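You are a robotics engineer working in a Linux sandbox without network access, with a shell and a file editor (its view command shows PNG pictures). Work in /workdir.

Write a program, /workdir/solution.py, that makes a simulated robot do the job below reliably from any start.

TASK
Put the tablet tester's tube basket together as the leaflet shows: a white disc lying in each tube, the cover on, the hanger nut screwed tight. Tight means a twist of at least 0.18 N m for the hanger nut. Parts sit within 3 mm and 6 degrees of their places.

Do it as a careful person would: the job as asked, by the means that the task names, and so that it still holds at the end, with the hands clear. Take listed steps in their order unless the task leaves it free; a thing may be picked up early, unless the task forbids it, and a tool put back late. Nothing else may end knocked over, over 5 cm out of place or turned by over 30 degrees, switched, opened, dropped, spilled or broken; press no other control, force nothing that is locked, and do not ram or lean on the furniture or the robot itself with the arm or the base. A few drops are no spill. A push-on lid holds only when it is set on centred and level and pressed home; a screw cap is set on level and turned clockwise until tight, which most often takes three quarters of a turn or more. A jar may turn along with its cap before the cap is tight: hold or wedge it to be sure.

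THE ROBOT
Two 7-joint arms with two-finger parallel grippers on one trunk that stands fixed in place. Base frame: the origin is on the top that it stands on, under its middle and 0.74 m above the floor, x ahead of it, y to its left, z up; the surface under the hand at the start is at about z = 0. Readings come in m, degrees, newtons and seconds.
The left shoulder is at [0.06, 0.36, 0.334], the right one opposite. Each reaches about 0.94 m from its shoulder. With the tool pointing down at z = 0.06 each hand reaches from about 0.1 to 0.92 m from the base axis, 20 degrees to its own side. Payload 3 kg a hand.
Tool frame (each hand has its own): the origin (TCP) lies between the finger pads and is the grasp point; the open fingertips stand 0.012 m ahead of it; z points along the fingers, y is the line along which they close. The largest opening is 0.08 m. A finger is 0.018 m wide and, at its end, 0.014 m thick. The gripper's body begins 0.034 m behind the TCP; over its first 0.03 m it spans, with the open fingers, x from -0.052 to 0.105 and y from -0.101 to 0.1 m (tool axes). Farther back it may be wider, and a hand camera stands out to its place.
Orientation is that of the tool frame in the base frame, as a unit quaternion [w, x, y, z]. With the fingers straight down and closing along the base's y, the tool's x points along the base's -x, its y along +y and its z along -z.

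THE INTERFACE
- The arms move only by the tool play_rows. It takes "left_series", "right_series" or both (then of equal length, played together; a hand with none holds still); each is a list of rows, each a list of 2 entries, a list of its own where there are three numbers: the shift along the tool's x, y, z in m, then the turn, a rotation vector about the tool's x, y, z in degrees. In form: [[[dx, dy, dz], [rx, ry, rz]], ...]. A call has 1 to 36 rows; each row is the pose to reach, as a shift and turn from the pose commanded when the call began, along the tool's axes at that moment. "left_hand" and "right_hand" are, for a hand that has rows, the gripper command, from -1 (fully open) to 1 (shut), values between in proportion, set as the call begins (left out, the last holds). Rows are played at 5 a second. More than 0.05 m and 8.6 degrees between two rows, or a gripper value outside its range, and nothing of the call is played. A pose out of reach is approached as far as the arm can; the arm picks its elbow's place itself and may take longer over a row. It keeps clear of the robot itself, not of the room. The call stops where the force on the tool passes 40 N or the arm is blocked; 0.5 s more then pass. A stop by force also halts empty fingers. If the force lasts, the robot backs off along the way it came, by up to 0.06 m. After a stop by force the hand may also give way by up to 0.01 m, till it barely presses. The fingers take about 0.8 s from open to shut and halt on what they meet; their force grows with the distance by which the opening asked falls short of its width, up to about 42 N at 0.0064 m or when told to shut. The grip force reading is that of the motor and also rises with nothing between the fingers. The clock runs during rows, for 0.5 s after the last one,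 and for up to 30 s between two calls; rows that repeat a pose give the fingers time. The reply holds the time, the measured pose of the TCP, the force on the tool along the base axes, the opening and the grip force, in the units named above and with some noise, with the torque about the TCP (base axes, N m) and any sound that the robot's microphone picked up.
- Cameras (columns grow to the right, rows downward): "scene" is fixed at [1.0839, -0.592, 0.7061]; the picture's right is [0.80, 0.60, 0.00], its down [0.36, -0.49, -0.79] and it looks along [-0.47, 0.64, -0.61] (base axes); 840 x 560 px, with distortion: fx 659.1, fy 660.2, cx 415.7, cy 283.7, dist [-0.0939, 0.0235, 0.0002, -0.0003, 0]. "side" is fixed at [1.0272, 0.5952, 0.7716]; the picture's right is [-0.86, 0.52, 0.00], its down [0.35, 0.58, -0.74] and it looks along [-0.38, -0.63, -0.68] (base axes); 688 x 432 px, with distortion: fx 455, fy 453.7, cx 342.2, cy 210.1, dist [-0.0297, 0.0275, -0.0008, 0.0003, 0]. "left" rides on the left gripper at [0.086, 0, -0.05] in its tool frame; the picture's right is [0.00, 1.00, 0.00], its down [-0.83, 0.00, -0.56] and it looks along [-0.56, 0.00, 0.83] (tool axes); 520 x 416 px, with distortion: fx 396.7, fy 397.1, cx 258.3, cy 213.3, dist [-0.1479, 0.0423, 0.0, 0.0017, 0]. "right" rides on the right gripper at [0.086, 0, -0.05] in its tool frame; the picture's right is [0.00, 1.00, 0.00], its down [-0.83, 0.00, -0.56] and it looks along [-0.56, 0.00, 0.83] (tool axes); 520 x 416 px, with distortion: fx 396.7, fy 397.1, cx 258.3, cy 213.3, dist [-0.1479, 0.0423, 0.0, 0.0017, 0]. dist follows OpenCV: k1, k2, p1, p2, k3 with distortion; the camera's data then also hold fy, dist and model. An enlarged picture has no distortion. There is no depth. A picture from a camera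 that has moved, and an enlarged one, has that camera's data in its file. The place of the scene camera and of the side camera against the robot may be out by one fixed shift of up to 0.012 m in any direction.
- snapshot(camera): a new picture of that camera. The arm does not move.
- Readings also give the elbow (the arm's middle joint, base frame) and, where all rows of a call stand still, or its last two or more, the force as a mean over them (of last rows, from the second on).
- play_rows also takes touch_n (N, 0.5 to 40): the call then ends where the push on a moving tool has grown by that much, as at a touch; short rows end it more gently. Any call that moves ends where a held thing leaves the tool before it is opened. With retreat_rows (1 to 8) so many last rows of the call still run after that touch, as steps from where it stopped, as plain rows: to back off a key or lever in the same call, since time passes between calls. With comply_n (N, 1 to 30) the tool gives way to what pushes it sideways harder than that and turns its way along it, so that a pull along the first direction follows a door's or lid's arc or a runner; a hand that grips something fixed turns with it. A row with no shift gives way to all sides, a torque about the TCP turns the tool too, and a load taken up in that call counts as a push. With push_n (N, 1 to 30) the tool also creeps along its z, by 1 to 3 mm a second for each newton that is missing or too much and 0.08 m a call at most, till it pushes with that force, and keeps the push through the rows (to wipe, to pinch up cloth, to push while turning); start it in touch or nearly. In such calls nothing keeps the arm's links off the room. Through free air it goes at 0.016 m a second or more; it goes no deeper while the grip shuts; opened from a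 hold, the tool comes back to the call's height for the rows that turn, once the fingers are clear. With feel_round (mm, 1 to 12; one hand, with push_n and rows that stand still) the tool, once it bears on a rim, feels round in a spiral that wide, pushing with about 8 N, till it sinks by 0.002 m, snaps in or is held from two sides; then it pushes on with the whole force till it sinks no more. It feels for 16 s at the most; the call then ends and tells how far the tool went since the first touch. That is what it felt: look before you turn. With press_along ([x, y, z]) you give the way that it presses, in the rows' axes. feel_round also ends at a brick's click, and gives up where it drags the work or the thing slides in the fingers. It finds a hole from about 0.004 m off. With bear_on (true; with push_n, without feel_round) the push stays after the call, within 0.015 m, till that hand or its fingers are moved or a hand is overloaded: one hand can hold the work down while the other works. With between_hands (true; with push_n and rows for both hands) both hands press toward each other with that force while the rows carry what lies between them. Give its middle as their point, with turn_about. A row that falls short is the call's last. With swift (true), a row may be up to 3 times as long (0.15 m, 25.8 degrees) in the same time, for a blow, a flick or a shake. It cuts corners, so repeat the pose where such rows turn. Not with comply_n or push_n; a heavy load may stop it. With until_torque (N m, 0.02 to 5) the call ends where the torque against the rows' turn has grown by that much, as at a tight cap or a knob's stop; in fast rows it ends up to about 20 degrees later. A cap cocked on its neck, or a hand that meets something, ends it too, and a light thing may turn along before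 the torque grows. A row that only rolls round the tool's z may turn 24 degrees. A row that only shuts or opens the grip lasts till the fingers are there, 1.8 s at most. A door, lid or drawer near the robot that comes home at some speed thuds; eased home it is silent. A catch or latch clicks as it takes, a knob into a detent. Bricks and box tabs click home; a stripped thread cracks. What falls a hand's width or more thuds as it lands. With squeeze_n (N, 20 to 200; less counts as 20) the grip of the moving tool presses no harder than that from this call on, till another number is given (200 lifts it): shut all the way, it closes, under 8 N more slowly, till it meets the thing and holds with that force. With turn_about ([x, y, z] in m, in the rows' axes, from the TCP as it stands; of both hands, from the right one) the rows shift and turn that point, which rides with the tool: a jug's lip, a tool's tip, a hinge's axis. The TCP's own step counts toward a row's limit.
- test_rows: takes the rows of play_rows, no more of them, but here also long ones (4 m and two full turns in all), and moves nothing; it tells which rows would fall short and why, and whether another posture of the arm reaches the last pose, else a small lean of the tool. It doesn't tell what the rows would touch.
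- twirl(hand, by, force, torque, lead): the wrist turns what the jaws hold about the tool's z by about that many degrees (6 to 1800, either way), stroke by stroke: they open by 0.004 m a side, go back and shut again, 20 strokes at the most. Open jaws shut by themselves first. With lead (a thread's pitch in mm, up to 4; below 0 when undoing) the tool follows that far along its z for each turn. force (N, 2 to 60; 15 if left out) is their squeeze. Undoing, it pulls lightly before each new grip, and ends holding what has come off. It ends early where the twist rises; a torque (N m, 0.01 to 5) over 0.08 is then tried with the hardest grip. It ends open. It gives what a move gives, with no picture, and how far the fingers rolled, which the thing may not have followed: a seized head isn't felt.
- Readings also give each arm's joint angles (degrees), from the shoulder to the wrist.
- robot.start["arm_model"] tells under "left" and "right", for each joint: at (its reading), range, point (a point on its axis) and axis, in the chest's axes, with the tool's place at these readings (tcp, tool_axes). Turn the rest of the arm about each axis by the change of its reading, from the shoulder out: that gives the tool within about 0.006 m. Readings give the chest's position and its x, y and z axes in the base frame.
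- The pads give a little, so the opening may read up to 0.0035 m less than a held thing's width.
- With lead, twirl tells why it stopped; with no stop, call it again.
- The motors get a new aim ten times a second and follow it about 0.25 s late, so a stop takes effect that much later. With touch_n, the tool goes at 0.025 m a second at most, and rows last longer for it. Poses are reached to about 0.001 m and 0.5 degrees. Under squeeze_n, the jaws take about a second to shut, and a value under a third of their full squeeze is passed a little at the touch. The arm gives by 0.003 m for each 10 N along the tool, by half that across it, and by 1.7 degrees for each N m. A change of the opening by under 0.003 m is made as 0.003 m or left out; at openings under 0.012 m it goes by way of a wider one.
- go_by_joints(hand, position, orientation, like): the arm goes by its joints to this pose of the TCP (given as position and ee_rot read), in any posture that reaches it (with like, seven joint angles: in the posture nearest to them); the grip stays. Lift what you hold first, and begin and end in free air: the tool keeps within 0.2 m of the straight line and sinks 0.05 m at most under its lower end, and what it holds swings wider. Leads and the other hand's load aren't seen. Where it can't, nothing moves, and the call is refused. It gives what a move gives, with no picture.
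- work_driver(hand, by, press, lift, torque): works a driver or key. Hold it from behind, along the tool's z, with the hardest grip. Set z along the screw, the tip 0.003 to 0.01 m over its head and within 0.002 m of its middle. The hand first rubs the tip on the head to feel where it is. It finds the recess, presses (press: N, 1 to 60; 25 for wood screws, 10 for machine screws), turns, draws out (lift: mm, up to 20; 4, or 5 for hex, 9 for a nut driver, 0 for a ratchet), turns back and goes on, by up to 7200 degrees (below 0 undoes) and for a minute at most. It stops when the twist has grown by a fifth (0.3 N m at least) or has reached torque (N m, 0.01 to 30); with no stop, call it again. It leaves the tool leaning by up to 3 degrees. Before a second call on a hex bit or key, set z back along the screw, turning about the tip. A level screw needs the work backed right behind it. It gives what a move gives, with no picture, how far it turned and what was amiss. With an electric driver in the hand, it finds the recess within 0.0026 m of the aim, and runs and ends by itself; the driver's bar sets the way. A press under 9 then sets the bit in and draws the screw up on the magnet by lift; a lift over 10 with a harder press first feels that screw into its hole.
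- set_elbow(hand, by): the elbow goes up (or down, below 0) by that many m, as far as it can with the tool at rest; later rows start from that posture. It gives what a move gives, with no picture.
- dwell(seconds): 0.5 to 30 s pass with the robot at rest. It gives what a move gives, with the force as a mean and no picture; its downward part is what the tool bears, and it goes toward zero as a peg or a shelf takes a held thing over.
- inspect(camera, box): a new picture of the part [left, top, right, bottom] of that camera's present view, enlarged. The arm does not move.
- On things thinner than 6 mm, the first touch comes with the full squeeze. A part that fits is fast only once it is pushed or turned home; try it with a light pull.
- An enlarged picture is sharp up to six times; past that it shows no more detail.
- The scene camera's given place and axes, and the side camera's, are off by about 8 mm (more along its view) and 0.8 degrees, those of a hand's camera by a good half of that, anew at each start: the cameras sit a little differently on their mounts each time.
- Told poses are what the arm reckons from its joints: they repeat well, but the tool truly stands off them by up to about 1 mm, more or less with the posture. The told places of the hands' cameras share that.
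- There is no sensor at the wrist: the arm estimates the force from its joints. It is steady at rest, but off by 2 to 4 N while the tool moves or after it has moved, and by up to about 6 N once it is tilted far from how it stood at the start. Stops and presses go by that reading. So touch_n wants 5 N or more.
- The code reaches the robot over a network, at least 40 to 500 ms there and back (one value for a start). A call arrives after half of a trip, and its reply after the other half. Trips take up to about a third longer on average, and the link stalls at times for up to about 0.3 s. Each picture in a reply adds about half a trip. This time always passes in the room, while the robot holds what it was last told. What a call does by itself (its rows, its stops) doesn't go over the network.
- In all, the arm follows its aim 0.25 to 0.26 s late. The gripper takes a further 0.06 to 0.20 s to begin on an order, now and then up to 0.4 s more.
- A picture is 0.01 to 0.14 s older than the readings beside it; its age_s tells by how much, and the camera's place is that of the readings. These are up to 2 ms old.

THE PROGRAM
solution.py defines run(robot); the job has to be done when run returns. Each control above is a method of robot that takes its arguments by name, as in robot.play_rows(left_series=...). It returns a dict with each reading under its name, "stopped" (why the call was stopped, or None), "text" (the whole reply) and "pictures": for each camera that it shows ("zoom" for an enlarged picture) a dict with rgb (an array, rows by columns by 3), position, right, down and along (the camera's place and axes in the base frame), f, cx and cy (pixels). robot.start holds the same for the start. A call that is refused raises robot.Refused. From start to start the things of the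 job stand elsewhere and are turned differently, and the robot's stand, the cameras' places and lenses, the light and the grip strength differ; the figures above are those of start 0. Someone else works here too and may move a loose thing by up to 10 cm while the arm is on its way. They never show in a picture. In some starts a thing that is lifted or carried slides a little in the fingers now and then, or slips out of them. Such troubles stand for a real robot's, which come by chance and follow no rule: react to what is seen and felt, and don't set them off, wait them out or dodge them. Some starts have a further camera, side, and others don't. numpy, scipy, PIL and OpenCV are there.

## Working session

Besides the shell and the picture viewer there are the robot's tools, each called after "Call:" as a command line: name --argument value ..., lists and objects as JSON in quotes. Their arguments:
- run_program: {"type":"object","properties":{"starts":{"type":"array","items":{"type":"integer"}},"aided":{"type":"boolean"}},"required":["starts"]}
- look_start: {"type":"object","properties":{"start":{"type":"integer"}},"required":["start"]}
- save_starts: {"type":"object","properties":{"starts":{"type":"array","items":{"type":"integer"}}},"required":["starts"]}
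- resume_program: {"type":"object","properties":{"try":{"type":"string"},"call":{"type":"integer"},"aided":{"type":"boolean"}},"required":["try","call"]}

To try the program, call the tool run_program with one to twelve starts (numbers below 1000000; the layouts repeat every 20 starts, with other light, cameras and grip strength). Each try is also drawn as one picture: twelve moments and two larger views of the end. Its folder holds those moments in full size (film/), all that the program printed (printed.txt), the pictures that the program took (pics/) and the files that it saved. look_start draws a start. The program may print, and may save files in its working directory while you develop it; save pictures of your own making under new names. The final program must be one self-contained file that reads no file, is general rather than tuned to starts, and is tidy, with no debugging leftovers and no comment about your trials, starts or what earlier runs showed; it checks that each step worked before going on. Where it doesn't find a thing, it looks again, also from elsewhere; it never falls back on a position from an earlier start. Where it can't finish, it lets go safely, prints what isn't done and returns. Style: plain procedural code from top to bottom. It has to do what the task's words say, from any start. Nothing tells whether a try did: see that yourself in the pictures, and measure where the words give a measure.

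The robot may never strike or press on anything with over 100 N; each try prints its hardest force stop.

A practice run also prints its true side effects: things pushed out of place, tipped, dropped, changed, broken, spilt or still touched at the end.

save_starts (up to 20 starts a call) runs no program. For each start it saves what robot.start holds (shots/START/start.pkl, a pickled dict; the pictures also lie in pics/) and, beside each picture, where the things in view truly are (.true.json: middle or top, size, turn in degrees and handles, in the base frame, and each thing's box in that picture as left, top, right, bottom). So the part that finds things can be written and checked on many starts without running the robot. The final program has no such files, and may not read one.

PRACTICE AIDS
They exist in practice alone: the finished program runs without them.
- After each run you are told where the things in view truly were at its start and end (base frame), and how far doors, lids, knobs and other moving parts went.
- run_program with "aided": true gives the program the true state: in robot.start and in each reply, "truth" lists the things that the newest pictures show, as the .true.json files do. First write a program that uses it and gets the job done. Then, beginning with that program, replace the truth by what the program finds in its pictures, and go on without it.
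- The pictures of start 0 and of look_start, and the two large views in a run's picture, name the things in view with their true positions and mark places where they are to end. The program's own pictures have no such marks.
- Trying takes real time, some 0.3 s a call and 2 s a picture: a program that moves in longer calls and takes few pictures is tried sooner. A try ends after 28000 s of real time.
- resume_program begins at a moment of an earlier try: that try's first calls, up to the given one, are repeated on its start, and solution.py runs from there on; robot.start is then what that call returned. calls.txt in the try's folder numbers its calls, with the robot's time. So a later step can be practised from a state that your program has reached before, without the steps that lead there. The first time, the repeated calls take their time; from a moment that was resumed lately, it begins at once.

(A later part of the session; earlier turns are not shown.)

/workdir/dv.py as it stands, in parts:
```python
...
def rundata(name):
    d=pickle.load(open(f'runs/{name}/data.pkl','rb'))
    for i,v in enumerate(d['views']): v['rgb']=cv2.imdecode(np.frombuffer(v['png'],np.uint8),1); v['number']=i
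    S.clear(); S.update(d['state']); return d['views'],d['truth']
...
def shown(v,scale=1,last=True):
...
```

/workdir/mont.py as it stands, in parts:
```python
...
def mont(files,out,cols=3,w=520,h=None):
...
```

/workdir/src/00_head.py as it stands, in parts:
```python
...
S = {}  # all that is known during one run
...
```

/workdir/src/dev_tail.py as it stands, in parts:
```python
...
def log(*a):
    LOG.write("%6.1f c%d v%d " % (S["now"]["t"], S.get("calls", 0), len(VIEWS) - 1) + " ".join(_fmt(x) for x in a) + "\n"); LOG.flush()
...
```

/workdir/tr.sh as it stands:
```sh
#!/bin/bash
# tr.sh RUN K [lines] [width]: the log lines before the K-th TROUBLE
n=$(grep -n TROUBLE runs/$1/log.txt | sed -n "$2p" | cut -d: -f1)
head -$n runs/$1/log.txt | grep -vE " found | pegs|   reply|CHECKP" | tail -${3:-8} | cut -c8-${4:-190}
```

Call:
run_program --starts '[90,91,92,94,95,96,97,98,99,100,101,102]'

```text
start 90: the program ran to its end; ended at 1459 s after 724 calls; force stops 0; side effects: none; picture: runs/038_start90/film.png
truly, at the start (base frame, m): basket base middle [0.665, -0.076, 0.063], turned 77.0 degrees; basket spacer middle [0.679, 0.014, 0.027], turned -59.0 degrees; basket guide plate middle [0.675, 0.106, 0.019], turned -29.0 degrees; basket tube middle [0.575, -0.379, 0.048], turned 105.0 degrees; basket disc middle [0.567, 0.145, 0.014], turned -25.0 degrees; basket tube middle [0.474, -0.285, 0.048], turned 177.0 degrees; basket disc middle [0.592, 0.34, 0.014], turned 59.0 degrees; basket tube middle [0.501, -0.223, 0.048], turned -120.0 degrees; basket disc middle [0.533, 0.347, 0.014], turned 64.0 degrees; basket tube middle [0.58, -0.299, 0.048], turned 82.0 degrees; basket disc middle [0.469, 0.291, 0.014], turned -97.0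 degrees; basket tube middle [0.715, -0.237, 0.048], turned 98.0 degrees; basket disc middle [0.591, 0.209, 0.014], turned -33.0 degrees; basket tube middle [0.591, -0.173, 0.048], turned 118.0 degrees; basket disc middle [0.463, 0.162, 0.014], turned -150.0 degrees; basket cover middle [0.712, 0.317, 0.016], turned 117.0 degrees
truly, at the end (base frame, m): basket base middle [0.669, -0.068, 0.063], turned 71.0 degrees; basket spacer middle [0.669, -0.068, 0.04], turned -55.0 degrees; basket guide plate middle [0.669, -0.068, 0.068], turned -48.0 degrees; basket tube middle [0.69, -0.091, 0.054], turned 11.0 degrees; basket disc middle [0.699, -0.062, 0.02], turned -24.0 degrees; basket tube middle [0.639, -0.074, 0.054], turned 159.0 degrees; basket disc middle [0.69, -0.091, 0.02], turned 40.0 degrees; basket tube middle [0.679, -0.038, 0.054], turned -124.0 degrees; basket disc middle [0.639, -0.074, 0.02], turned 60.0 degrees; basket tube middle [0.649, -0.045, 0.054], turned 63.0 degrees; basket disc middle [0.648, -0.044, 0.02], turned -100.0 degrees; basket tube middle [0.7, -0.062, 0.054], turned 102.0 degrees; basket disc middle [0.659, -0.097, 0.02], turned -70.0 degrees; basket tube middle [0.659, -0.097, 0.054], turned 115.0 degrees; basket disc middle [0.678, -0.039, 0.02], turned -156.0 degrees; basket cover middle [0.669, -0.067, 0.1], turned 100.0 degrees
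At the plate: the right arm was stopped on its way.
The basket is together and its nut is tight, at 0.24 N m.

start 91: the program ran to its end; ended at 1510 s after 705 calls; force stops 0; side effects: none; picture: runs/038_start91/film.png
truly, at the start (base frame, m): basket base middle [0.595, 0.034, 0.063], turned 171.0 degrees; basket spacer middle [0.508, -0.006, 0.027], turned 32.0 degrees; basket guide plate middle [0.612, 0.155, 0.019], turned 87.0 degrees; basket tube middle [0.67, -0.317, 0.048], turned -3.0 degrees; basket disc middle [0.494, 0.085, 0.014], turned 106.0 degrees; basket tube middle [0.438, -0.106, 0.048], turned -105.0 degrees; basket disc middle [0.697, 0.429, 0.005], turned 135.0 degrees; basket tube middle [0.422, -0.027, 0.048], turned 7.0 degrees; basket disc middle [0.411, 0.286, 0.014], turned 135.0 degrees; basket tube middle [0.554, -0.344, 0.048], turned 155.0 degrees; basket disc middle [0.656, 0.336, 0.014], turned 121.0 degrees; basket tube middle [0.528, -0.137, 0.048], turned 31.0 degrees; basket disc middle [0.49, 0.385, 0.014], turned 160.0 degrees; basket tube middle [0.55, -0.225, 0.048], turned -16.0 degrees; basket disc middle [0.406, 0.344, 0.014], turned -37.0 degrees; basket cover middle [0.4, 0.186, 0.016], turned -77.0 degrees
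truly, at the end (base frame, m): basket base middle [0.603, 0.029, 0.063], turned 150.0 degrees; basket spacer middle [0.603, 0.029, 0.04], turned -142.0 degrees; basket guide plate middle [0.603, 0.029, 0.068], turned 30.0 degrees; basket tube middle [0.63, 0.014, 0.054], turned -33.0 degrees; basket disc middle [0.577, 0.014, 0.02], turned 78.0 degrees; basket tube middle [0.603, 0.06, 0.054], turned -30.0 degrees; basket disc middle [0.63, 0.014, 0.02], turned 75.0 degrees; basket tube middle [0.63, 0.045, 0.054], turned -8.0 degrees; basket disc middle [0.576, 0.045, 0.02], turned 148.0 degrees; basket tube middle [0.603, -0.001, 0.054], turned -175.0 degrees; basket disc middle [0.603, 0.061, 0.02], turned 107.0 degrees; basket tube middle [0.576, 0.045, 0.054], turned -59.0 degrees; basket disc middle [0.63, 0.045, 0.02], turned 147.0 degrees; basket tube middle [0.576, 0.014, 0.054], turned 30.0 degrees; basket disc middle [0.603, -0.001, 0.02], turned -48.0 degrees; basket cover middle [0.603, 0.03, 0.1], turned -92.0 degrees
At the spacer: the right arm was stopped on its way.
At the nut: the right arm was stopped on its way.
At the nut: the right arm was stopped on its way.
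The basket is together and its nut is tight, at 0.45 N m.

start 92: the program ran to its end; ended at 1702 s after 840 calls; force stops 0; side effects: none; picture: runs/038_start92/film.png
truly, at the start (base frame, m): basket base middle [0.565, 0.025, 0.063], turned 90.0 degrees; basket spacer middle [0.689, 0.011, 0.027], turned 24.0 degrees; basket guide plate middle [0.688, 0.143, 0.019], turned 92.0 degrees; basket tube middle [0.493, -0.298, 0.048], turned -113.0 degrees; basket disc middle [0.478, 0.15, 0.014], turned -12.0 degrees; basket tube middle [0.587, -0.198, 0.048], turned 90.0 degrees; basket disc middle [0.605, 0.113, 0.014], turned 117.0 degrees; basket tube middle [0.493, -0.199, 0.048], turned 55.0 degrees; basket disc middle [0.439, -0.027, 0.01], turned -2.0 degrees; basket tube middle [0.574, -0.334, 0.048], turned -102.0 degrees; basket disc middle [0.743, 0.321, 0.005], turned -168.0 degrees; basket tube middle [0.721, -0.078, 0.048], turned -179.0 degrees; basket disc middle [0.54, 0.411, 0.01], turned -166.0 degrees; basket tube middle [0.707, -0.201, 0.048], turned -54.0 degrees; basket disc middle [0.685, 0.307, 0.014], turned 165.0 degrees; basket cover middle [0.453, 0.275, 0.016], turned 50.0 degrees
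truly, at the end (base frame, m): basket base middle [0.572, 0.02, 0.063], turned 51.0 degrees; basket spacer middle [0.572, 0.021, 0.04], turned -15.0 degrees; basket guide plate middle [0.572, 0.021, 0.068], turned 51.0 degrees; basket tube middle [0.56, 0.049, 0.054], turned -162.0 degrees; basket disc middle [0.56, 0.049, 0.02], turned -19.0 degrees; basket tube middle [0.541, 0.025, 0.054], turned 37.0 degrees; basket disc middle [0.541, 0.025, 0.02], turned 114.0 degrees; basket tube middle [0.591, 0.044, 0.054], turned 18.0 degrees; basket disc middle [0.552, -0.003, 0.02], turned -176.0 degrees; basket tube middle [0.552, -0.003, 0.054], turned -111.0 degrees; basket disc middle [0.584, -0.009, 0.02], turned 155.0 degrees; basket tube middle [0.602, 0.016, 0.054], turned 158.0 degrees; basket disc middle [0.603, 0.016, 0.02], turned 33.0 degrees; basket tube middle [0.583, -0.009, 0.054], turned -123.0 degrees; basket disc middle [0.591, 0.045, 0.02], turned 122.0 degrees; basket cover middle [0.572, 0.02, 0.1], turned -15.0 degrees
At the spacer: the left arm was stopped on its way.
At the spacer: the spacer is not where it was seen.
At the spacer: the spacer is not where it was seen.
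At the spacer: the spacer is not where it was seen.
The basket is together and its nut is tight, at 0.79 N m.

start 94: the program ran to its end; ended at 1261 s after 648 calls; force stops 0; side effects: none; picture: runs/038_start94/film.png
truly, at the start (base frame, m): basket base middle [0.496, -0.03, 0.063], turned -102.0 degrees; basket spacer middle [0.603, -0.094, 0.027], turned -54.0 degrees; basket guide plate middle [0.722, 0.345, 0.019], turned 27.0 degrees; basket tube middle [0.554, -0.363, 0.048], turned -30.0 degrees; basket disc middle [0.696, -0.039, 0.014], turned 25.0 degrees; basket tube middle [0.668, -0.272, 0.048], turned 135.0 degrees; basket disc middle [0.566, 0.319, 0.014], turned -163.0 degrees; basket tube middle [0.449, -0.275, 0.048], turned 74.0 degrees; basket disc middle [0.712, 0.098, 0.014], turned 103.0 degrees; basket tube middle [0.491, -0.394, 0.048], turned 21.0 degrees; basket disc middle [0.558, 0.081, 0.014], turned -67.0 degrees; basket tube middle [0.458, -0.204, 0.048], turned 171.0 degrees; basket disc middle [0.732, 0.16, 0.01], turned -91.0 degrees; basket tube middle [0.703, -0.091, 0.048], turned -118.0 degrees; basket disc middle [0.501, 0.273, 0.014], turned 0.0 degrees; basket cover middle [0.44, 0.098, 0.015], turned -5.0 degrees
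truly, at the end (base frame, m): basket base middle [0.486, -0.022, 0.063], turned -107.0 degrees; basket spacer middle [0.486, -0.021, 0.04], turned -47.0 degrees; basket guide plate middle [0.486, -0.021, 0.068], turned 14.0 degrees; basket tube middle [0.516, -0.014, 0.054], turned -2.0 degrees; basket disc middle [0.456, -0.028, 0.02], turned 11.0 degrees; basket tube middle [0.456, -0.029, 0.054], turned 163.0 degrees; basket disc middle [0.495, 0.008, 0.02], turned 176.0 degrees; basket tube middle [0.465, 0.001, 0.054], turned 44.0 degrees; basket disc middle [0.516, -0.014, 0.02], turned 55.0 degrees; basket tube middle [0.477, -0.051, 0.054], turned 49.0 degrees; basket disc middle [0.477, -0.052, 0.02], turned -87.0 degrees; basket tube middle [0.495, 0.008, 0.054], turned -115.0 degrees; basket disc middle [0.507, -0.043, 0.02], turned -58.0 degrees; basket tube middle [0.507, -0.044, 0.054], turned -136.0 degrees; basket disc middle [0.464, 0.001, 0.02], turned -22.0 degrees; basket cover middle [0.486, -0.021, 0.1], turned 53.0 degrees
At the tube: the right arm was stopped on its way.
The basket is together and its nut is tight, at 0.27 N m.

start 95: the program ran to its end; ended at 1600 s after 866 calls; force stops 0; side effects: none; picture: runs/038_start95/film.png
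truly, at the start (base frame, m): basket base middle [0.512, -0.101, 0.063], turned -86.0 degrees; basket spacer middle [0.496, -0.176, 0.027], turned -92.0 degrees; basket guide plate middle [0.578, 0.13, 0.019], turned -39.0 degrees; basket tube middle [0.634, -0.389, 0.048], turned 140.0 degrees; basket disc middle [0.662, 0.254, 0.014], turned -29.0 degrees; basket tube middle [0.423, -0.225, 0.048], turned -105.0 degrees; basket disc middle [0.678, 0.137, 0.01], turned -99.0 degrees; basket tube middle [0.482, 0.037, 0.048], turned 65.0 degrees; basket disc middle [0.624, -0.005, 0.014], turned -4.0 degrees; basket tube middle [0.353, -0.391, 0.012], turned -86.0 degrees; basket disc middle [0.603, 0.288, 0.014], turned 158.0 degrees; basket tube middle [0.52, -0.281, 0.048], turned 107.0 degrees; basket disc middle [0.651, 0.293, 0.014], turned 99.0 degrees; basket tube middle [0.547, -0.326, 0.048], turned 17.0 degrees; basket disc middle [0.394, -0.021, 0.014], turned 151.0 degrees; basket cover middle [0.402, 0.146, 0.016], turned 21.0 degrees
truly, at the end (base frame, m): basket base middle [0.513, -0.096, 0.063], turned -98.0 degrees; basket spacer middle [0.513, -0.096, 0.04], turned 48.0 degrees; basket guide plate middle [0.513, -0.096, 0.068], turned -98.0 degrees; basket tube middle [0.509, -0.126, 0.054], turned 178.0 degrees; basket disc middle [0.517, -0.065, 0.02], turned -65.0 degrees; basket tube middle [0.542, -0.084, 0.054], turned -113.0 degrees; basket disc middle [0.538, -0.114, 0.02], turned -132.0 degrees; basket tube middle [0.484, -0.107, 0.054], turned 23.0 degrees; basket disc middle [0.509, -0.126, 0.02], turned -14.0 degrees; basket tube middle [0.538, -0.115, 0.054], turned -4.0 degrees; basket disc middle [0.488, -0.077, 0.02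], turned 161.0 degrees; basket tube middle [0.489, -0.077, 0.054], turned 24.0 degrees; basket disc middle [0.542, -0.084, 0.02], turned 72.0 degrees; basket tube middle [0.517, -0.065, 0.054], turned 39.0 degrees; basket disc middle [0.484, -0.107, 0.02], turned 113.0 degrees; basket cover middle [0.513, -0.096, 0.1], turned 14.0 degrees
At the plate: the left arm was stopped on its way.
At the tube: the right arm was stopped on its way.
At the disc: the disc is no longer where it was.
At the nut: the nut is not on its post.
The basket is together and its nut is tight, at 0.45 N m.

start 96: the program ran to its end; ended at 1184 s after 625 calls; force stops 0; side effects: none; picture: runs/038_start96/film.png
truly, at the start (base frame, m): basket base middle [0.486, 0.032, 0.063], turned 10.0 degrees; basket spacer middle [0.637, -0.094, 0.027], turned -94.0 degrees; basket guide plate middle [0.672, 0.016, 0.019], turned 97.0 degrees; basket tube middle [0.446, -0.273, 0.048], turned -29.0 degrees; basket disc middle [0.62, 0.362, 0.014], turned -71.0 degrees; basket tube middle [0.441, -0.143, 0.048], turned -56.0 degrees; basket disc middle [0.551, 0.298, 0.014], turned -73.0 degrees; basket tube middle [0.646, -0.183, 0.048], turned 158.0 degrees; basket disc middle [0.67, 0.228, 0.014], turned 116.0 degrees; basket tube middle [0.536, -0.305, 0.048], turned 25.0 degrees; basket disc middle [0.436, 0.371, 0.014], turned 24.0 degrees; basket tube middle [0.525, -0.188, 0.048], turned -55.0 degrees; basket disc middle [0.568, 0.105, 0.014], turned 171.0 degrees; basket tube middle [0.406, -0.06, 0.048], turned 128.0 degrees; basket disc middle [0.69, 0.348, 0.01], turned 94.0 degrees; basket cover middle [0.414, 0.232, 0.016], turned 142.0 degrees
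truly, at the end (base frame, m): basket base middle [0.487, 0.035, 0.063], turned 6.0 degrees; basket spacer middle [0.487, 0.035, 0.04], turned -93.0 degrees; basket guide plate middle [0.487, 0.035, 0.068], turned 126.0 degrees; basket tube middle [0.499, 0.063, 0.054], turned -39.0 degrees; basket disc middle [0.499, 0.064, 0.02], turned -69.0 degrees; basket tube middle [0.518, 0.038, 0.054], turned -80.0 degrees; basket disc middle [0.474, 0.007, 0.02], turned -126.0 degrees; basket tube middle [0.505, 0.01, 0.054], turned -167.0 degrees; basket disc middle [0.456, 0.031, 0.02], turned 108.0 degrees; basket tube middle [0.456, 0.032, 0.054], turned 1.0 degrees; basket disc middle [0.517, 0.038, 0.02], turned 2.0 degrees; basket tube middle [0.474, 0.007, 0.054], turned 21.0 degrees; basket disc middle [0.468, 0.06, 0.02], turned -150.0 degrees; basket tube middle [0.469, 0.06, 0.054], turned 179.0 degrees; basket disc middle [0.505, 0.01, 0.02], turned 18.0 degrees; basket cover middle [0.487, 0.035, 0.1], turned 133.0 degrees
The basket is together and its nut is tight, at 0.43 N m.

start 97: the program ran to its end; ended at 1323 s after 680 calls; force stops 1, the hardest at 40 N; side effects: none; picture: runs/038_start97/film.png
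truly, at the start (base frame, m): basket base middle [0.565, -0.059, 0.063], turned -95.0 degrees; basket spacer middle [0.638, -0.061, 0.027], turned 87.0 degrees; basket guide plate middle [0.648, 0.043, 0.019], turned 84.0 degrees; basket tube middle [0.677, -0.439, 0.048], turned -42.0 degrees; basket disc middle [0.659, 0.212, 0.014], turned -174.0 degrees; basket tube middle [0.471, -0.291, 0.048], turned 180.0 degrees; basket disc middle [0.577, 0.263, 0.014], turned -85.0 degrees; basket tube middle [0.662, -0.265, 0.048], turned -36.0 degrees; basket disc middle [0.587, 0.2, 0.014], turned 30.0 degrees; basket tube middle [0.58, -0.405, 0.048], turned 128.0 degrees; basket disc middle [0.708, 0.2, 0.014], turned -19.0 degrees; basket tube middle [0.546, -0.269, 0.048], turned -151.0 degrees; basket disc middle [0.439, -0.02, 0.01], turned 13.0 degrees; basket tube middle [0.766, -0.101, 0.013], turned 78.0 degrees; basket disc middle [0.496, 0.167, 0.014], turned -153.0 degrees; basket cover middle [0.519, 0.057, 0.016], turned 84.0 degrees
truly, at the end (base frame, m): basket base middle [0.496, -0.105, 0.063], turned -97.0 degrees; basket spacer middle [0.497, -0.104, 0.04], turned -86.0 degrees; basket guide plate middle [0.496, -0.104, 0.068], turned 24.0 degrees; basket tube middle [0.493, -0.135, 0.054], turned -1.0 degrees; basket disc middle [0.468, -0.117, 0.02], turned 164.0 degrees; basket tube middle [0.5, -0.074, 0.054], turned -157.0 degrees; basket disc middle [0.471, -0.086, 0.02], turned -137.0 degrees; basket tube middle [0.471, -0.086, 0.054], turned -88.0 degrees; basket disc middle [0.521, -0.123, 0.02], turned 65.0 degrees; basket tube middle [0.525, -0.092, 0.054], turned 152.0 degrees; basket disc middle [0.5, -0.074, 0.02], turned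 -70.0 degrees; basket tube middle [0.468, -0.116, 0.054], turned -170.0 degrees; basket disc middle [0.493, -0.135, 0.02], turned -134.0 degrees; basket tube middle [0.521, -0.123, 0.054], turned 148.0 degrees; basket disc middle [0.524, -0.092, 0.02], turned -176.0 degrees; basket cover middle [0.497, -0.104, 0.1], turned 61.0 degrees
At the spacer: the basket is not where it was.
The basket is together and its nut is tight, at 0.44 N m.

start 98: the program ran to its end; ended at 1376 s after 626 calls; force stops 0; side effects: none; picture: runs/038_start98/film.png
truly, at the start (base frame, m): basket base middle [0.589, 0.021, 0.063], turned 22.0 degrees; basket spacer middle [0.646, -0.066, 0.027], turned 89.0 degrees; basket guide plate middle [0.688, 0.193, 0.019], turned 160.0 degrees; basket tube middle [0.681, -0.408, 0.039], turned -76.0 degrees; basket disc middle [0.699, 0.339, 0.014], turned -89.0 degrees; basket tube middle [0.485, -0.143, 0.048], turned 82.0 degrees; basket disc middle [0.511, 0.308, 0.014], turned -96.0 degrees; basket tube middle [0.435, -0.156, 0.048], turned -63.0 degrees; basket disc middle [0.461, -0.004, 0.014], turned -123.0 degrees; basket tube middle [0.553, -0.303, 0.048], turned 119.0 degrees; basket disc middle [0.438, 0.312, 0.01], turned 40.0 degrees; basket tube middle [0.678, -0.119, 0.048], turned -78.0 degrees; basket disc middle [0.716, 0.071, 0.014], turned -129.0 degrees; basket tube middle [0.446, -0.08, 0.048], turned -16.0 degrees; basket disc middle [0.717, 0.28, 0.014], turned -12.0 degrees; basket cover middle [0.465, 0.19, 0.016], turned 97.0 degrees
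truly, at the end (base frame, m): basket base middle [0.591, 0.019, 0.063], turned 16.0 degrees; basket spacer middle [0.591, 0.019, 0.04], turned 76.0 degrees; basket guide plate middle [0.591, 0.019, 0.068], turned 137.0 degrees; basket tube middle [0.614, -0.002, 0.054], turned -45.0 degrees; basket disc middle [0.562, 0.01, 0.02], turned -117.0 degrees; basket tube middle [0.599, 0.049, 0.054], turned 152.0 degrees; basket disc middle [0.621, 0.028, 0.02], turned -65.0 degrees; basket tube middle [0.584, -0.011, 0.054], turned -77.0 degrees; basket disc middle [0.598, 0.049, 0.02], turned -131.0 degrees; basket tube middle [0.561, 0.01, 0.054], turned 105.0 degrees; basket disc middle [0.614, -0.002, 0.02], turned -78.0 degrees; basket tube middle [0.569, 0.04, 0.054], turned 178.0 degrees; basket disc middle [0.569, 0.041, 0.02], turned -114.0 degrees; basket tube middle [0.621, 0.028, 0.054], turned -30.0 degrees; basket disc middle [0.584, -0.011, 0.02], turned -26.0 degrees; basket cover middle [0.591, 0.019, 0.1], turned 99.0 degrees
At the disc: the disc is no longer where it was.
The basket is together and its nut is tight, at 0.32 N m.

start 99: the program ran to its end; ended at 1285 s after 619 calls; force stops 0; side effects: none; picture: runs/038_start99/film.png
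truly, at the start (base frame, m): basket base middle [0.558, -0.026, 0.063], turned 91.0 degrees; basket spacer middle [0.629, -0.057, 0.027], turned -114.0 degrees; basket guide plate middle [0.62, 0.098, 0.019], turned 18.0 degrees; basket tube middle [0.681, -0.33, 0.048], turned 155.0 degrees; basket disc middle [0.559, 0.221, 0.014], turned 37.0 degrees; basket tube middle [0.491, -0.213, 0.048], turned -32.0 degrees; basket disc middle [0.684, 0.254, 0.014], turned 5.0 degrees; basket tube middle [0.496, -0.281, 0.048], turned -130.0 degrees; basket disc middle [0.694, 0.315, 0.014], turned -53.0 degrees; basket tube middle [0.584, -0.345, 0.048], turned -164.0 degrees; basket disc middle [0.463, -0.038, 0.014], turned 22.0 degrees; basket tube middle [0.556, -0.175, 0.048], turned 28.0 degrees; basket disc middle [0.703, 0.174, 0.014], turned 68.0 degrees; basket tube middle [0.449, -0.168, 0.048], turned -174.0 degrees; basket disc middle [0.465, 0.333, 0.014], turned -179.0 degrees; basket cover middle [0.473, 0.092, 0.016], turned 12.0 degrees
truly, at the end (base frame, m): basket base middle [0.559, -0.018, 0.063], turned 86.0 degrees; basket spacer middle [0.559, -0.018, 0.04], turned -154.0 degrees; basket guide plate middle [0.559, -0.018, 0.068], turned -34.0 degrees; basket tube middle [0.587, -0.004, 0.054], turned 136.0 degrees; basket disc middle [0.585, -0.035, 0.02], turned 29.0 degrees; basket tube middle [0.562, 0.013, 0.054], turned -23.0 degrees; basket disc middle [0.534, 0.0, 0.02], turned 3.0 degrees; basket tube middle [0.531, -0.031, 0.054], turned -89.0 degrees; basket disc middle [0.562, 0.013, 0.02], turned -53.0 degrees; basket tube middle [0.585, -0.035, 0.054], turned 162.0 degrees; basket disc middle [0.558, -0.049, 0.02], turned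 -24.0 degrees; basket tube middle [0.534, -0.001, 0.054], turned 9.0 degrees; basket disc middle [0.587, -0.005, 0.02], turned 46.0 degrees; basket tube middle [0.557, -0.049, 0.054], turned -163.0 degrees; basket disc middle [0.531, -0.032, 0.02], turned 162.0 degrees; basket cover middle [0.559, -0.018, 0.1], turned 8.0 degrees
At the plate: the nut is no longer where it was.
The basket is together and its nut is tight, at 0.44 N m.

start 100: the program ran to its end; ended at 1212 s after 642 calls; force stops 0; side effects: none; picture: runs/038_start100/film.png
truly, at the start (base frame, m): basket base middle [0.566, -0.02, 0.063], turned 91.0 degrees; basket spacer middle [0.582, -0.109, 0.027], turned -110.0 degrees; basket guide plate middle [0.716, 0.105, 0.019], turned -139.0 degrees; basket tube middle [0.396, -0.332, 0.012], turned -89.0 degrees; basket disc middle [0.635, 0.369, 0.01], turned 1.0 degrees; basket tube middle [0.639, -0.19, 0.048], turned -39.0 degrees; basket disc middle [0.704, -0.039, 0.014], turned -147.0 degrees; basket tube middle [0.457, -0.205, 0.048], turned 75.0 degrees; basket disc middle [0.651, 0.288, 0.014], turned -35.0 degrees; basket tube middle [0.607, -0.322, 0.048], turned 50.0 degrees; basket disc middle [0.562, 0.209, 0.014], turned 15.0 degrees; basket tube middle [0.721, -0.272, 0.048], turned 7.0 degrees; basket disc middle [0.71, 0.227, 0.014], turned 56.0 degrees; basket tube middle [0.708, -0.155, 0.048], turned 109.0 degrees; basket disc middle [0.464, 0.247, 0.014], turned -143.0 degrees; basket cover middle [0.524, 0.1, 0.016], turned 86.0 degrees
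truly, at the end (base frame, m): basket base middle [0.57, -0.011, 0.063], turned 84.0 degrees; basket spacer middle [0.57, -0.011, 0.04], turned -116.0 degrees; basket guide plate middle [0.57, -0.011, 0.068], turned -156.0 degrees; basket tube middle [0.598, 0.002, 0.054], turned -85.0 degrees; basket disc middle [0.598, 0.002, 0.02], turned -123.0 degrees; basket tube middle [0.545, 0.007, 0.054], turned -127.0 degrees; basket disc middle [0.595, -0.03, 0.02], turned -152.0 degrees; basket disc middle [0.545, 0.007, 0.02], turned -45.0 degrees; basket tube middle [0.573, 0.019, 0.054], turned 73.0 degrees; basket disc middle [0.541, -0.024, 0.02], turned 15.0 degrees; basket tube middle [0.595, -0.03, 0.054], turned -74.0 degrees; basket disc middle [0.566, -0.042, 0.02], turned 21.0 degrees; basket tube middle [0.566, -0.042, 0.054], turned 117.0 degrees; basket disc middle [0.573, 0.019, 0.02], turned -151.0 degrees; basket cover middle [0.57, -0.011, 0.1], turned 81.0 degrees; hanger nut middle [0.57, -0.011, 0.129], turned 42.0 degrees
At the tube: the right arm was stopped on its way.
The basket is together and its nut is tight, at 0.39 N m.

start 101: the program ran to its end; ended at 1232 s after 629 calls; force stops 0; side effects: none; picture: runs/038_start101/film.png
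truly, at the start (base frame, m): basket base middle [0.504, 0.013, 0.063], turned 158.0 degrees; basket spacer middle [0.597, -0.021, 0.027], turned 61.0 degrees; basket guide plate middle [0.684, 0.157, 0.018], turned 159.0 degrees; basket tube middle [0.408, -0.268, 0.048], turned 97.0 degrees; basket disc middle [0.544, 0.222, 0.014], turned 160.0 degrees; basket tube middle [0.518, -0.211, 0.048], turned 36.0 degrees; basket disc middle [0.588, 0.2, 0.014], turned -152.0 degrees; basket tube middle [0.716, 0.029, 0.012], turned -87.0 degrees; basket disc middle [0.558, 0.145, 0.014], turned -17.0 degrees; basket tube middle [0.473, -0.398, 0.039], turned -148.0 degrees; basket disc middle [0.468, 0.293, 0.014], turned 34.0 degrees; basket tube middle [0.465, -0.173, 0.048], turned -143.0 degrees; basket disc middle [0.668, 0.368, 0.014], turned 47.0 degrees; basket tube middle [0.336, -0.081, 0.013], turned 92.0 degrees; basket disc middle [0.581, 0.411, 0.01], turned 129.0 degrees; basket cover middle [0.412, 0.158, 0.016], turned 135.0 degrees
truly, at the end (base frame, m): basket base middle [0.504, 0.012, 0.063], turned 147.0 degrees; basket spacer middle [0.504, 0.012, 0.04], turned 37.0 degrees; basket guide plate middle [0.504, 0.012, 0.068], turned 148.0 degrees; basket tube middle [0.505, 0.043, 0.054], turned 109.0 degrees; basket disc middle [0.476, -0.003, 0.02], turned 139.0 degrees; basket tube middle [0.531, 0.026, 0.054], turned 33.0 degrees; basket disc middle [0.477, 0.029, 0.02], turned -126.0 degrees; basket tube middle [0.53, -0.005, 0.054], turned -12.0 degrees; basket disc middle [0.502, -0.019, 0.02], turned -35.0 degrees; basket tube middle [0.477, -0.002, 0.054], turned -151.0 degrees; basket disc middle [0.505, 0.043, 0.02], turned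 16.0 degrees; basket tube middle [0.477, 0.028, 0.054], turned 125.0 degrees; basket disc middle [0.531, 0.026, 0.02], turned 14.0 degrees; basket tube middle [0.503, -0.019, 0.054], turned -26.0 degrees; basket disc middle [0.53, -0.005, 0.02], turned -31.0 degrees; basket cover middle [0.504, 0.012, 0.1], turned 111.0 degrees
The basket is together and its nut is tight, at 0.42 N m.

start 102: the program ran to its end; ended at 1489 s after 733 calls; force stops 0; side effects: none; picture: runs/038_start102/film.png
truly, at the start (base frame, m): basket base middle [0.601, 0.09, 0.063], turned 179.0 degrees; basket spacer middle [0.569, 0.0, 0.027], turned -83.0 degrees; basket guide plate middle [0.736, 0.179, 0.017], turned -123.0 degrees; basket tube middle [0.706, -0.285, 0.048], turned -28.0 degrees; basket disc middle [0.453, 0.288, 0.014], turned -120.0 degrees; basket tube middle [0.716, -0.029, 0.048], turned -106.0 degrees; basket disc middle [0.551, 0.349, 0.014], turned -90.0 degrees; basket tube middle [0.47, -0.155, 0.048], turned 60.0 degrees; basket disc middle [0.718, 0.047, 0.014], turned -4.0 degrees; basket tube middle [0.486, -0.246, 0.048], turned 11.0 degrees; basket disc middle [0.462, 0.371, 0.014], turned -35.0 degrees; basket tube middle [0.404, -0.037, 0.012], turned -104.0 degrees; basket disc middle [0.699, 0.4, 0.014], turned -65.0 degrees; basket tube middle [0.699, -0.175, 0.048], turned 68.0 degrees; basket disc middle [0.67, 0.464, 0.01], turned -180.0 degrees; basket cover middle [0.591, 0.264, 0.016], turned -74.0 degrees
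truly, at the end (base frame, m): basket base middle [0.6, 0.091, 0.063], turned 174.0 degrees; basket spacer middle [0.6, 0.091, 0.04], turned -88.0 degrees; basket guide plate middle [0.6, 0.091, 0.068], turned 174.0 degrees; basket tube middle [0.582, 0.066, 0.054], turned -34.0 degrees; basket disc middle [0.581, 0.066, 0.02], turned 177.0 degrees; basket tube middle [0.613, 0.063, 0.054], turned -81.0 degrees; basket disc middle [0.569, 0.094, 0.02], turned -126.0 degrees; basket tube middle [0.618, 0.116, 0.054], turned 53.0 degrees; basket disc middle [0.613, 0.063, 0.02], turned 54.0 degrees; basket tube middle [0.587, 0.119, 0.054], turned -38.0 degrees; basket disc middle [0.587, 0.119, 0.02], turned -73.0 degrees; basket tube middle [0.631, 0.088, 0.054], turned 59.0 degrees; basket disc middle [0.619, 0.116, 0.02], turned -69.0 degrees; basket tube middle [0.569, 0.094, 0.054], turned 48.0 degrees; basket disc middle [0.632, 0.088, 0.02], turned 121.0 degrees; basket cover middle [0.601, 0.091, 0.1], turned -72.0 degrees
At the tube: the right arm was stopped on its way.
At the nut: the right arm was stopped on its way.
At the nut: the right arm was stopped on its way.
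The basket is together and its nut is tight, at 0.28 N m.
```

```bash
cd /workdir; python3 - <<'EOF'
import glob,re
for f in sorted(glob.glob('runs/038_start*/log.txt')):
    out=[]
    for l in open(f):
        w=l.replace('[',' ').replace(']',' ').split()
        if len(w)>4 and w[3]=='stroke': st=w[4]=='True'
        if len(w)>4 and w[3]=='lag': out.append('%s%.2f'%('S' if st else '',float(w[7]))+('(L%d)'%float(w[4]) if w[5]=='True' else ''))
    print(f[9:17],' '.join(out))
EOF
grep -h "heard" runs/038_*/log.txt | grep -o "heard: [a-z ,]*" | sort | uniq -c
echo; grep -E " stroke | lag |nut on post|reply" runs/038_start92/log.txt | tail -16 | cut -c8-190; echo; grep -B4 -A3 -E "passed 40|force stop|40 N" runs/038_start97/log.txt | cut -c8-250 | head -20
```

```text
start100 0.06 -0.08 0.03 0.13 -0.02 -0.03 0.10 -0.03 -0.02 S0.00 0.39(L46)
start101 -0.09 0.02 -0.12 0.06 0.08 -0.06 0.12 0.00 0.06 S0.01 0.45(L26) 0.42(L74)
start102 -0.01 0.00 0.15 0.04 0.11 -0.09 0.06 0.01 0.02 S0.02 0.28(L55)
start90/ 0.03 -0.07 -0.01 0.06 -0.03 -0.06 -0.02 0.06 S0.02 -0.04(L-7) -0.08 S0.01 0.24(L53)
start91/ -0.07 0.02 0.02 -0.03 0.03 -0.03 0.01 0.00 0.00 S-0.03 0.45(L53)
start92/ -0.04 -0.06 -0.13 -0.03 -0.03 -0.22 -0.03 0.06 -0.05 S-0.05 0.79(L64)
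start94/ 0.09 -0.02 -0.01 -0.13 0.14 -0.14 -0.04 -0.07 0.08 S0.08 0.27(L56)
start95/ 0.06 0.18 0.18 -0.01 -0.15 -0.03 -0.01 -0.13 S0.01 0.45(L51)
start96/ 0.10 0.02 0.13 0.11 -0.11 0.20 0.17 0.04 -0.03 S0.00 0.43(L35)
start97/ -0.04 0.05 -0.07 0.18 -0.03 -0.11 0.10 -0.08 -0.03 S0.03 0.44(L63)
start98/ 0.07 -0.03 -0.02 -0.02 -0.03 -0.04 0.04 -0.01 -0.02 S0.00 0.32(L37)
start99/ -0.01 -0.11 -0.02 -0.04 0.00 0.07 0.12 0.03 0.13 S0.12 0.44(L47)
      1 heard: thud
      6 heard: thud 

c797 v273    reply play_rows stopped in row 3 (left hand): the force on the tool changed by as much as was asked; the commanded pose now lies on the row's line, as far along as the to
c799 v273 stroke False 215.97 [566.70 23.56 117.98] [566.50 23.10 117.48] [-3.00 2.70 16.80] -0.26 25.40
c804 v274 nut on post 0.83 [565.35 23.07 107.75] rise 0.62 ring 161.15 base 71.35  []
c804 v274 lag -2.46 False twist 0.06
c808 v274 stroke False 215.79 [565.01 23.03 116.75] [568.60 22.60 116.78] [1.10 3.00 18.80] -0.22 25.10
c813 v275 nut on post 0.95 [566.51 23.47 107.07] rise -0.14 ring 126.07 base 67.43  []
c813 v275 lag 0.59 False twist -0.05
c815 v275    reply play_rows stopped in row 3 (left hand): the force on the tool changed by as much as was asked; the commanded pose now lies on the row's line, as far along as the to
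c817 v275    reply play_rows stopped in row 24 (left hand): the torque grew by the amount asked; the commanded pose is now the measured one
c817 v275 stroke True 161.13 [566.26 23.57 116.88] [569.00 23.20 116.38] [-3.10 -1.00 0.10] -0.30 24.80
c821 v276 nut on post 0.93 [569.18 22.70 106.74] rise -0.36 ring 140.49 base 68.01  []
c821 v276 lag -4.45 False twist -0.05
c823 v276    reply play_rows stopped in row 3 (left hand): the force on the tool changed by as much as was asked; the commanded pose now lies on the row's line, as far along as the to
c825 v276 stroke False 71.16 [569.66 22.68 116.51] [573.70 20.10 116.38] [-2.60 -0.70 26.80] 0.37 25.40
c831 v277 nut on post 0.86 [571.42 20.30 106.89] rise -0.28 ring 133.28 base 51.22  []
c831 v277 lag 64.82 True twist 0.79

c112 v45 stand aside right disc 6 way [0.53 -19.47 0.00] in hand [1.74 0.00 15.42] down [670.26 -167.42 24.48] [60.00 -19.47 0.00]
c114 v46 take right disc 0.81 shift [-0.03 -0.14 -0.02] angles [174.81 20.00 0.00] open 34.70
c116 v46 gripped 19.60 22.90 in hand [1.76 -0.02 15.45] [-0.36 0.00 -0.93]
c120 v47 held disc 0.85 change [-0.29 0.05 -0.22 0.00 0.01 -0.00]
c121 v47    reply play_rows stopped in row 4 (right hand): the force on the tool passed its limit at 40 N (the readings are from after the stop); the commanded pose is now the measured one
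c121 v47 stopped right stopped in row 4 (right hand): the force on the tool passed its limit at 40 N (the readings are from after the stop); the commande [0.00 -1.90 1.40]
c127 v49 measure right nut 0.86 [500.28 -176.03 21.36] tilt 88.36 moved [1.12 -0.05 -1.59] 
c127 v49 stand aside right nut 4 way None in hand [11.00 0.00 5.20] down [657.18 -100.61 27.09] [20.00 0.00 0.00]
c129 v50 take right nut 0.61 shift [-0.36 -0.14 0.00] angles [-56.07 0.00 0.00] open 39.80
```

```bash
cd /workdir && grep -E "spacer|TROUBLE" runs/038_start92/log.txt | head -40 | cut -c8-190; ./tr.sh 038_start95 4 8
```

```text
c49 v21 found spacer 0.63 [687.87 10.85 9.23] 0.65 
c54 v23 measure left spacer 0.85 [688.57 11.32 9.00] tilt 0.01 moved [0.49 0.44 -0.22] 
c56 v24 take left spacer 0.88 shift [-0.08 0.15 0.04] angles [-45.00 0.01 0.00] open 30.00
c60 v24 TROUBLE the left arm was stopped on its way
c95 v38 found spacer 0.47 [709.83 -266.05 17.07] 89.61 
c99 v40 check spacer 0 0.25 [0.10 0.11 23.47 -0.17 -0.05 0.00] 
c99 v40 check spacer 0 0.25 [0.05 -0.08 28.34 0.02 0.02 0.00] 
c104 v42 measure right spacer 0.58 [711.36 -229.28 11.72] tilt 85.70 moved [1.37 0.83 -4.12] 
c104 v42 TROUBLE the spacer is not where it was seen
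c137 v56 found spacer 0.43 [724.66 307.62 8.02] 89.87 
c162 v68 found spacer 0.45 [709.50 -340.15 16.73] 90.51 
c167 v70 check spacer 0 0.26 [0.09 0.18 28.52 -0.09 0.12 0.00] 
c167 v70 check spacer 0 0.27 [0.16 -0.01 24.24 -0.06 0.24 0.00] 
c172 v72 measure right spacer 0.58 [711.27 -302.90 11.81] tilt 89.17 moved [1.65 1.25 -4.49] 
c172 v72 TROUBLE the spacer is not where it was seen
c205 v86 found spacer 0.44 [709.32 -308.60 16.73] 90.55 
c230 v98 found spacer 0.48 [709.65 -314.52 17.06] 89.78 
c235 v100 check spacer 0 0.29 [-0.04 -0.09 39.69 0.13 0.04 0.00] 
c235 v100 check spacer 0 0.27 [-0.29 0.04 15.43 -0.05 -0.21 -0.00] 
c240 v102 measure right spacer 0.58 [711.24 -314.08 12.81] tilt 89.98 moved [1.66 0.44 -4.32] 
c240 v102 TROUBLE the spacer is not where it was seen
c273 v116 found spacer 0.38 [722.39 318.70 7.97] 89.92 
c298 v128 found spacer 0.42 [663.47 -20.37 17.14] 89.81 
c303 v130 check spacer 0 0.27 [0.05 0.13 40.27 -0.07 0.04 0.00] 
c303 v130 check spacer 0 0.25 [-0.00 0.05 55.72 0.01 -0.12 -0.00] 
c308 v132 measure right spacer 0.81 [662.53 -18.42 16.17] tilt 89.70 moved [0.65 0.85 -0.93] 
c308 v132 stand aside left spacer 11 way [5.18 65.70 0.00] in hand [-25.52 0.00 22.52] down [570.53 227.50 41.53] [0.00 65.70 0.00]
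c311 v133 take left spacer 0.92 shift [0.36 -0.77 0.07] angles [-127.76 -24.00 0.00] open 30.00
c318 v134 held spacer 0.97 change [0.21 -0.09 -0.11 -0.00 -0.08 -0.02]
c325 v136 measure left spacer 0.88 [560.88 227.33 9.22] tilt 0.01 moved [-0.23 0.16 0.22] 
c327 v137 take left spacer 0.87 shift [-0.03 0.24 0.03] angles [-75.00 0.01 -0.01] open 30.00
c332 v138 slid? spacer 0.71 0.71 [0.10 0.18 -0.03 0.00 0.10 -0.00]
c332 v138 held spacer 0.71 change [0.10 0.18 -0.03 0.00 0.10 -0.00]
c332 v138 aim spacer 0 115.00 miss [-0.55 -0.25 0.55 -0.24 -0.09 -0.23] yaw -75.02
c335 v139 slid? spacer 0.72 0.72 [0.07 0.15 -0.05 -0.01 0.28 -0.00]
c335 v139 held spacer 0.72 change [0.07 0.15 -0.05 -0.01 0.28 -0.00]
c335 v139 aim spacer 0 99.00 miss [-0.39 -0.36 -0.36 -0.07 -0.05 -0.23] yaw -75.02
c337 v139 enter spacer 0 rise 29.50 short 0.54 [-1.20 0.00 1.50]
c341 v140 check spacer 0 0.67 [-0.39 -0.03 -0.27 -0.08 -0.12 0.00] 
c714 v238 nut on post 0.60 [513.77 -100.46 111.39] rise 3.76 ring 108.41 base 34.09  []
c714 v238 lag -5.17 False twist 0.18
c716 v238 stopped right stopped in row 3 (right hand): the force on the tool changed by as much as was asked; the commanded pose now lies on the row's lin [1.20 0.40 2.70]
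c717 v238 gripped 25.20 29.10 in hand [-0.17 -0.03 10.44] [0.00 0.00 -1.00]
c718 v238 stroke False 215.98 [513.84 -100.47 121.83] [513.90 -100.00 121.13] [-3.20 -0.40 18.30] -0.02 25.20
c723 v239 basket 0.67 change [0.20 0.71 0.20 0.00 0.00 0.23]
c723 v239 nut on post 0.30 [513.91 -99.35 111.45] rise 3.63 ring 67.68 base 34.32  []
c723 v239 TROUBLE the nut is not on its post
```

```bash
cd /workdir && grep -E "^.{7}c(119|12[0-6]) " runs/038_start97/log.txt | cut -c1-200; grep -E "pegs" runs/038_start97/log.txt | head -3; python3 - <<'EOF'
from dv import *
V,T=rundata('038_start97')
print([np.round(p[:2]*1e3) for p in S['pegs']])
ims=[shown(V[47]),shown(V[48])]
V,T=rundata('038_start95')
ims+=[shown(V[238]),shown(V[239])]
V,T=rundata('038_start92')
ims+=[shown(V[131]),shown(V[132])]
mont(ims,'v/a.png',3,520)
EOF
```

```text
 260.9 c120 v47 held disc 0.85 change [-0.29 0.05 -0.22 0.00 0.01 -0.00]
 260.9 c121 v47    reply play_rows stopped in row 4 (right hand): the force on the tool passed its limit at 40 N (the readings are from after the stop); the commanded pose is now the measured one
 262.8 c121 v47 stopped right stopped in row 4 (right hand): the force on the tool passed its limit at 40 N (the readings are from after the stop); the commande [0.00 -1.90 1.40]
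  94.4 c49 v21 pegs 6
 192.9 c94 v39 pegs 6
[array([ 522., -250.]), array([ 612., -258.]), array([ 514., -313.]), array([ 507., -379.]), array([ 604., -322.]), array([ 597., -385.])]
```

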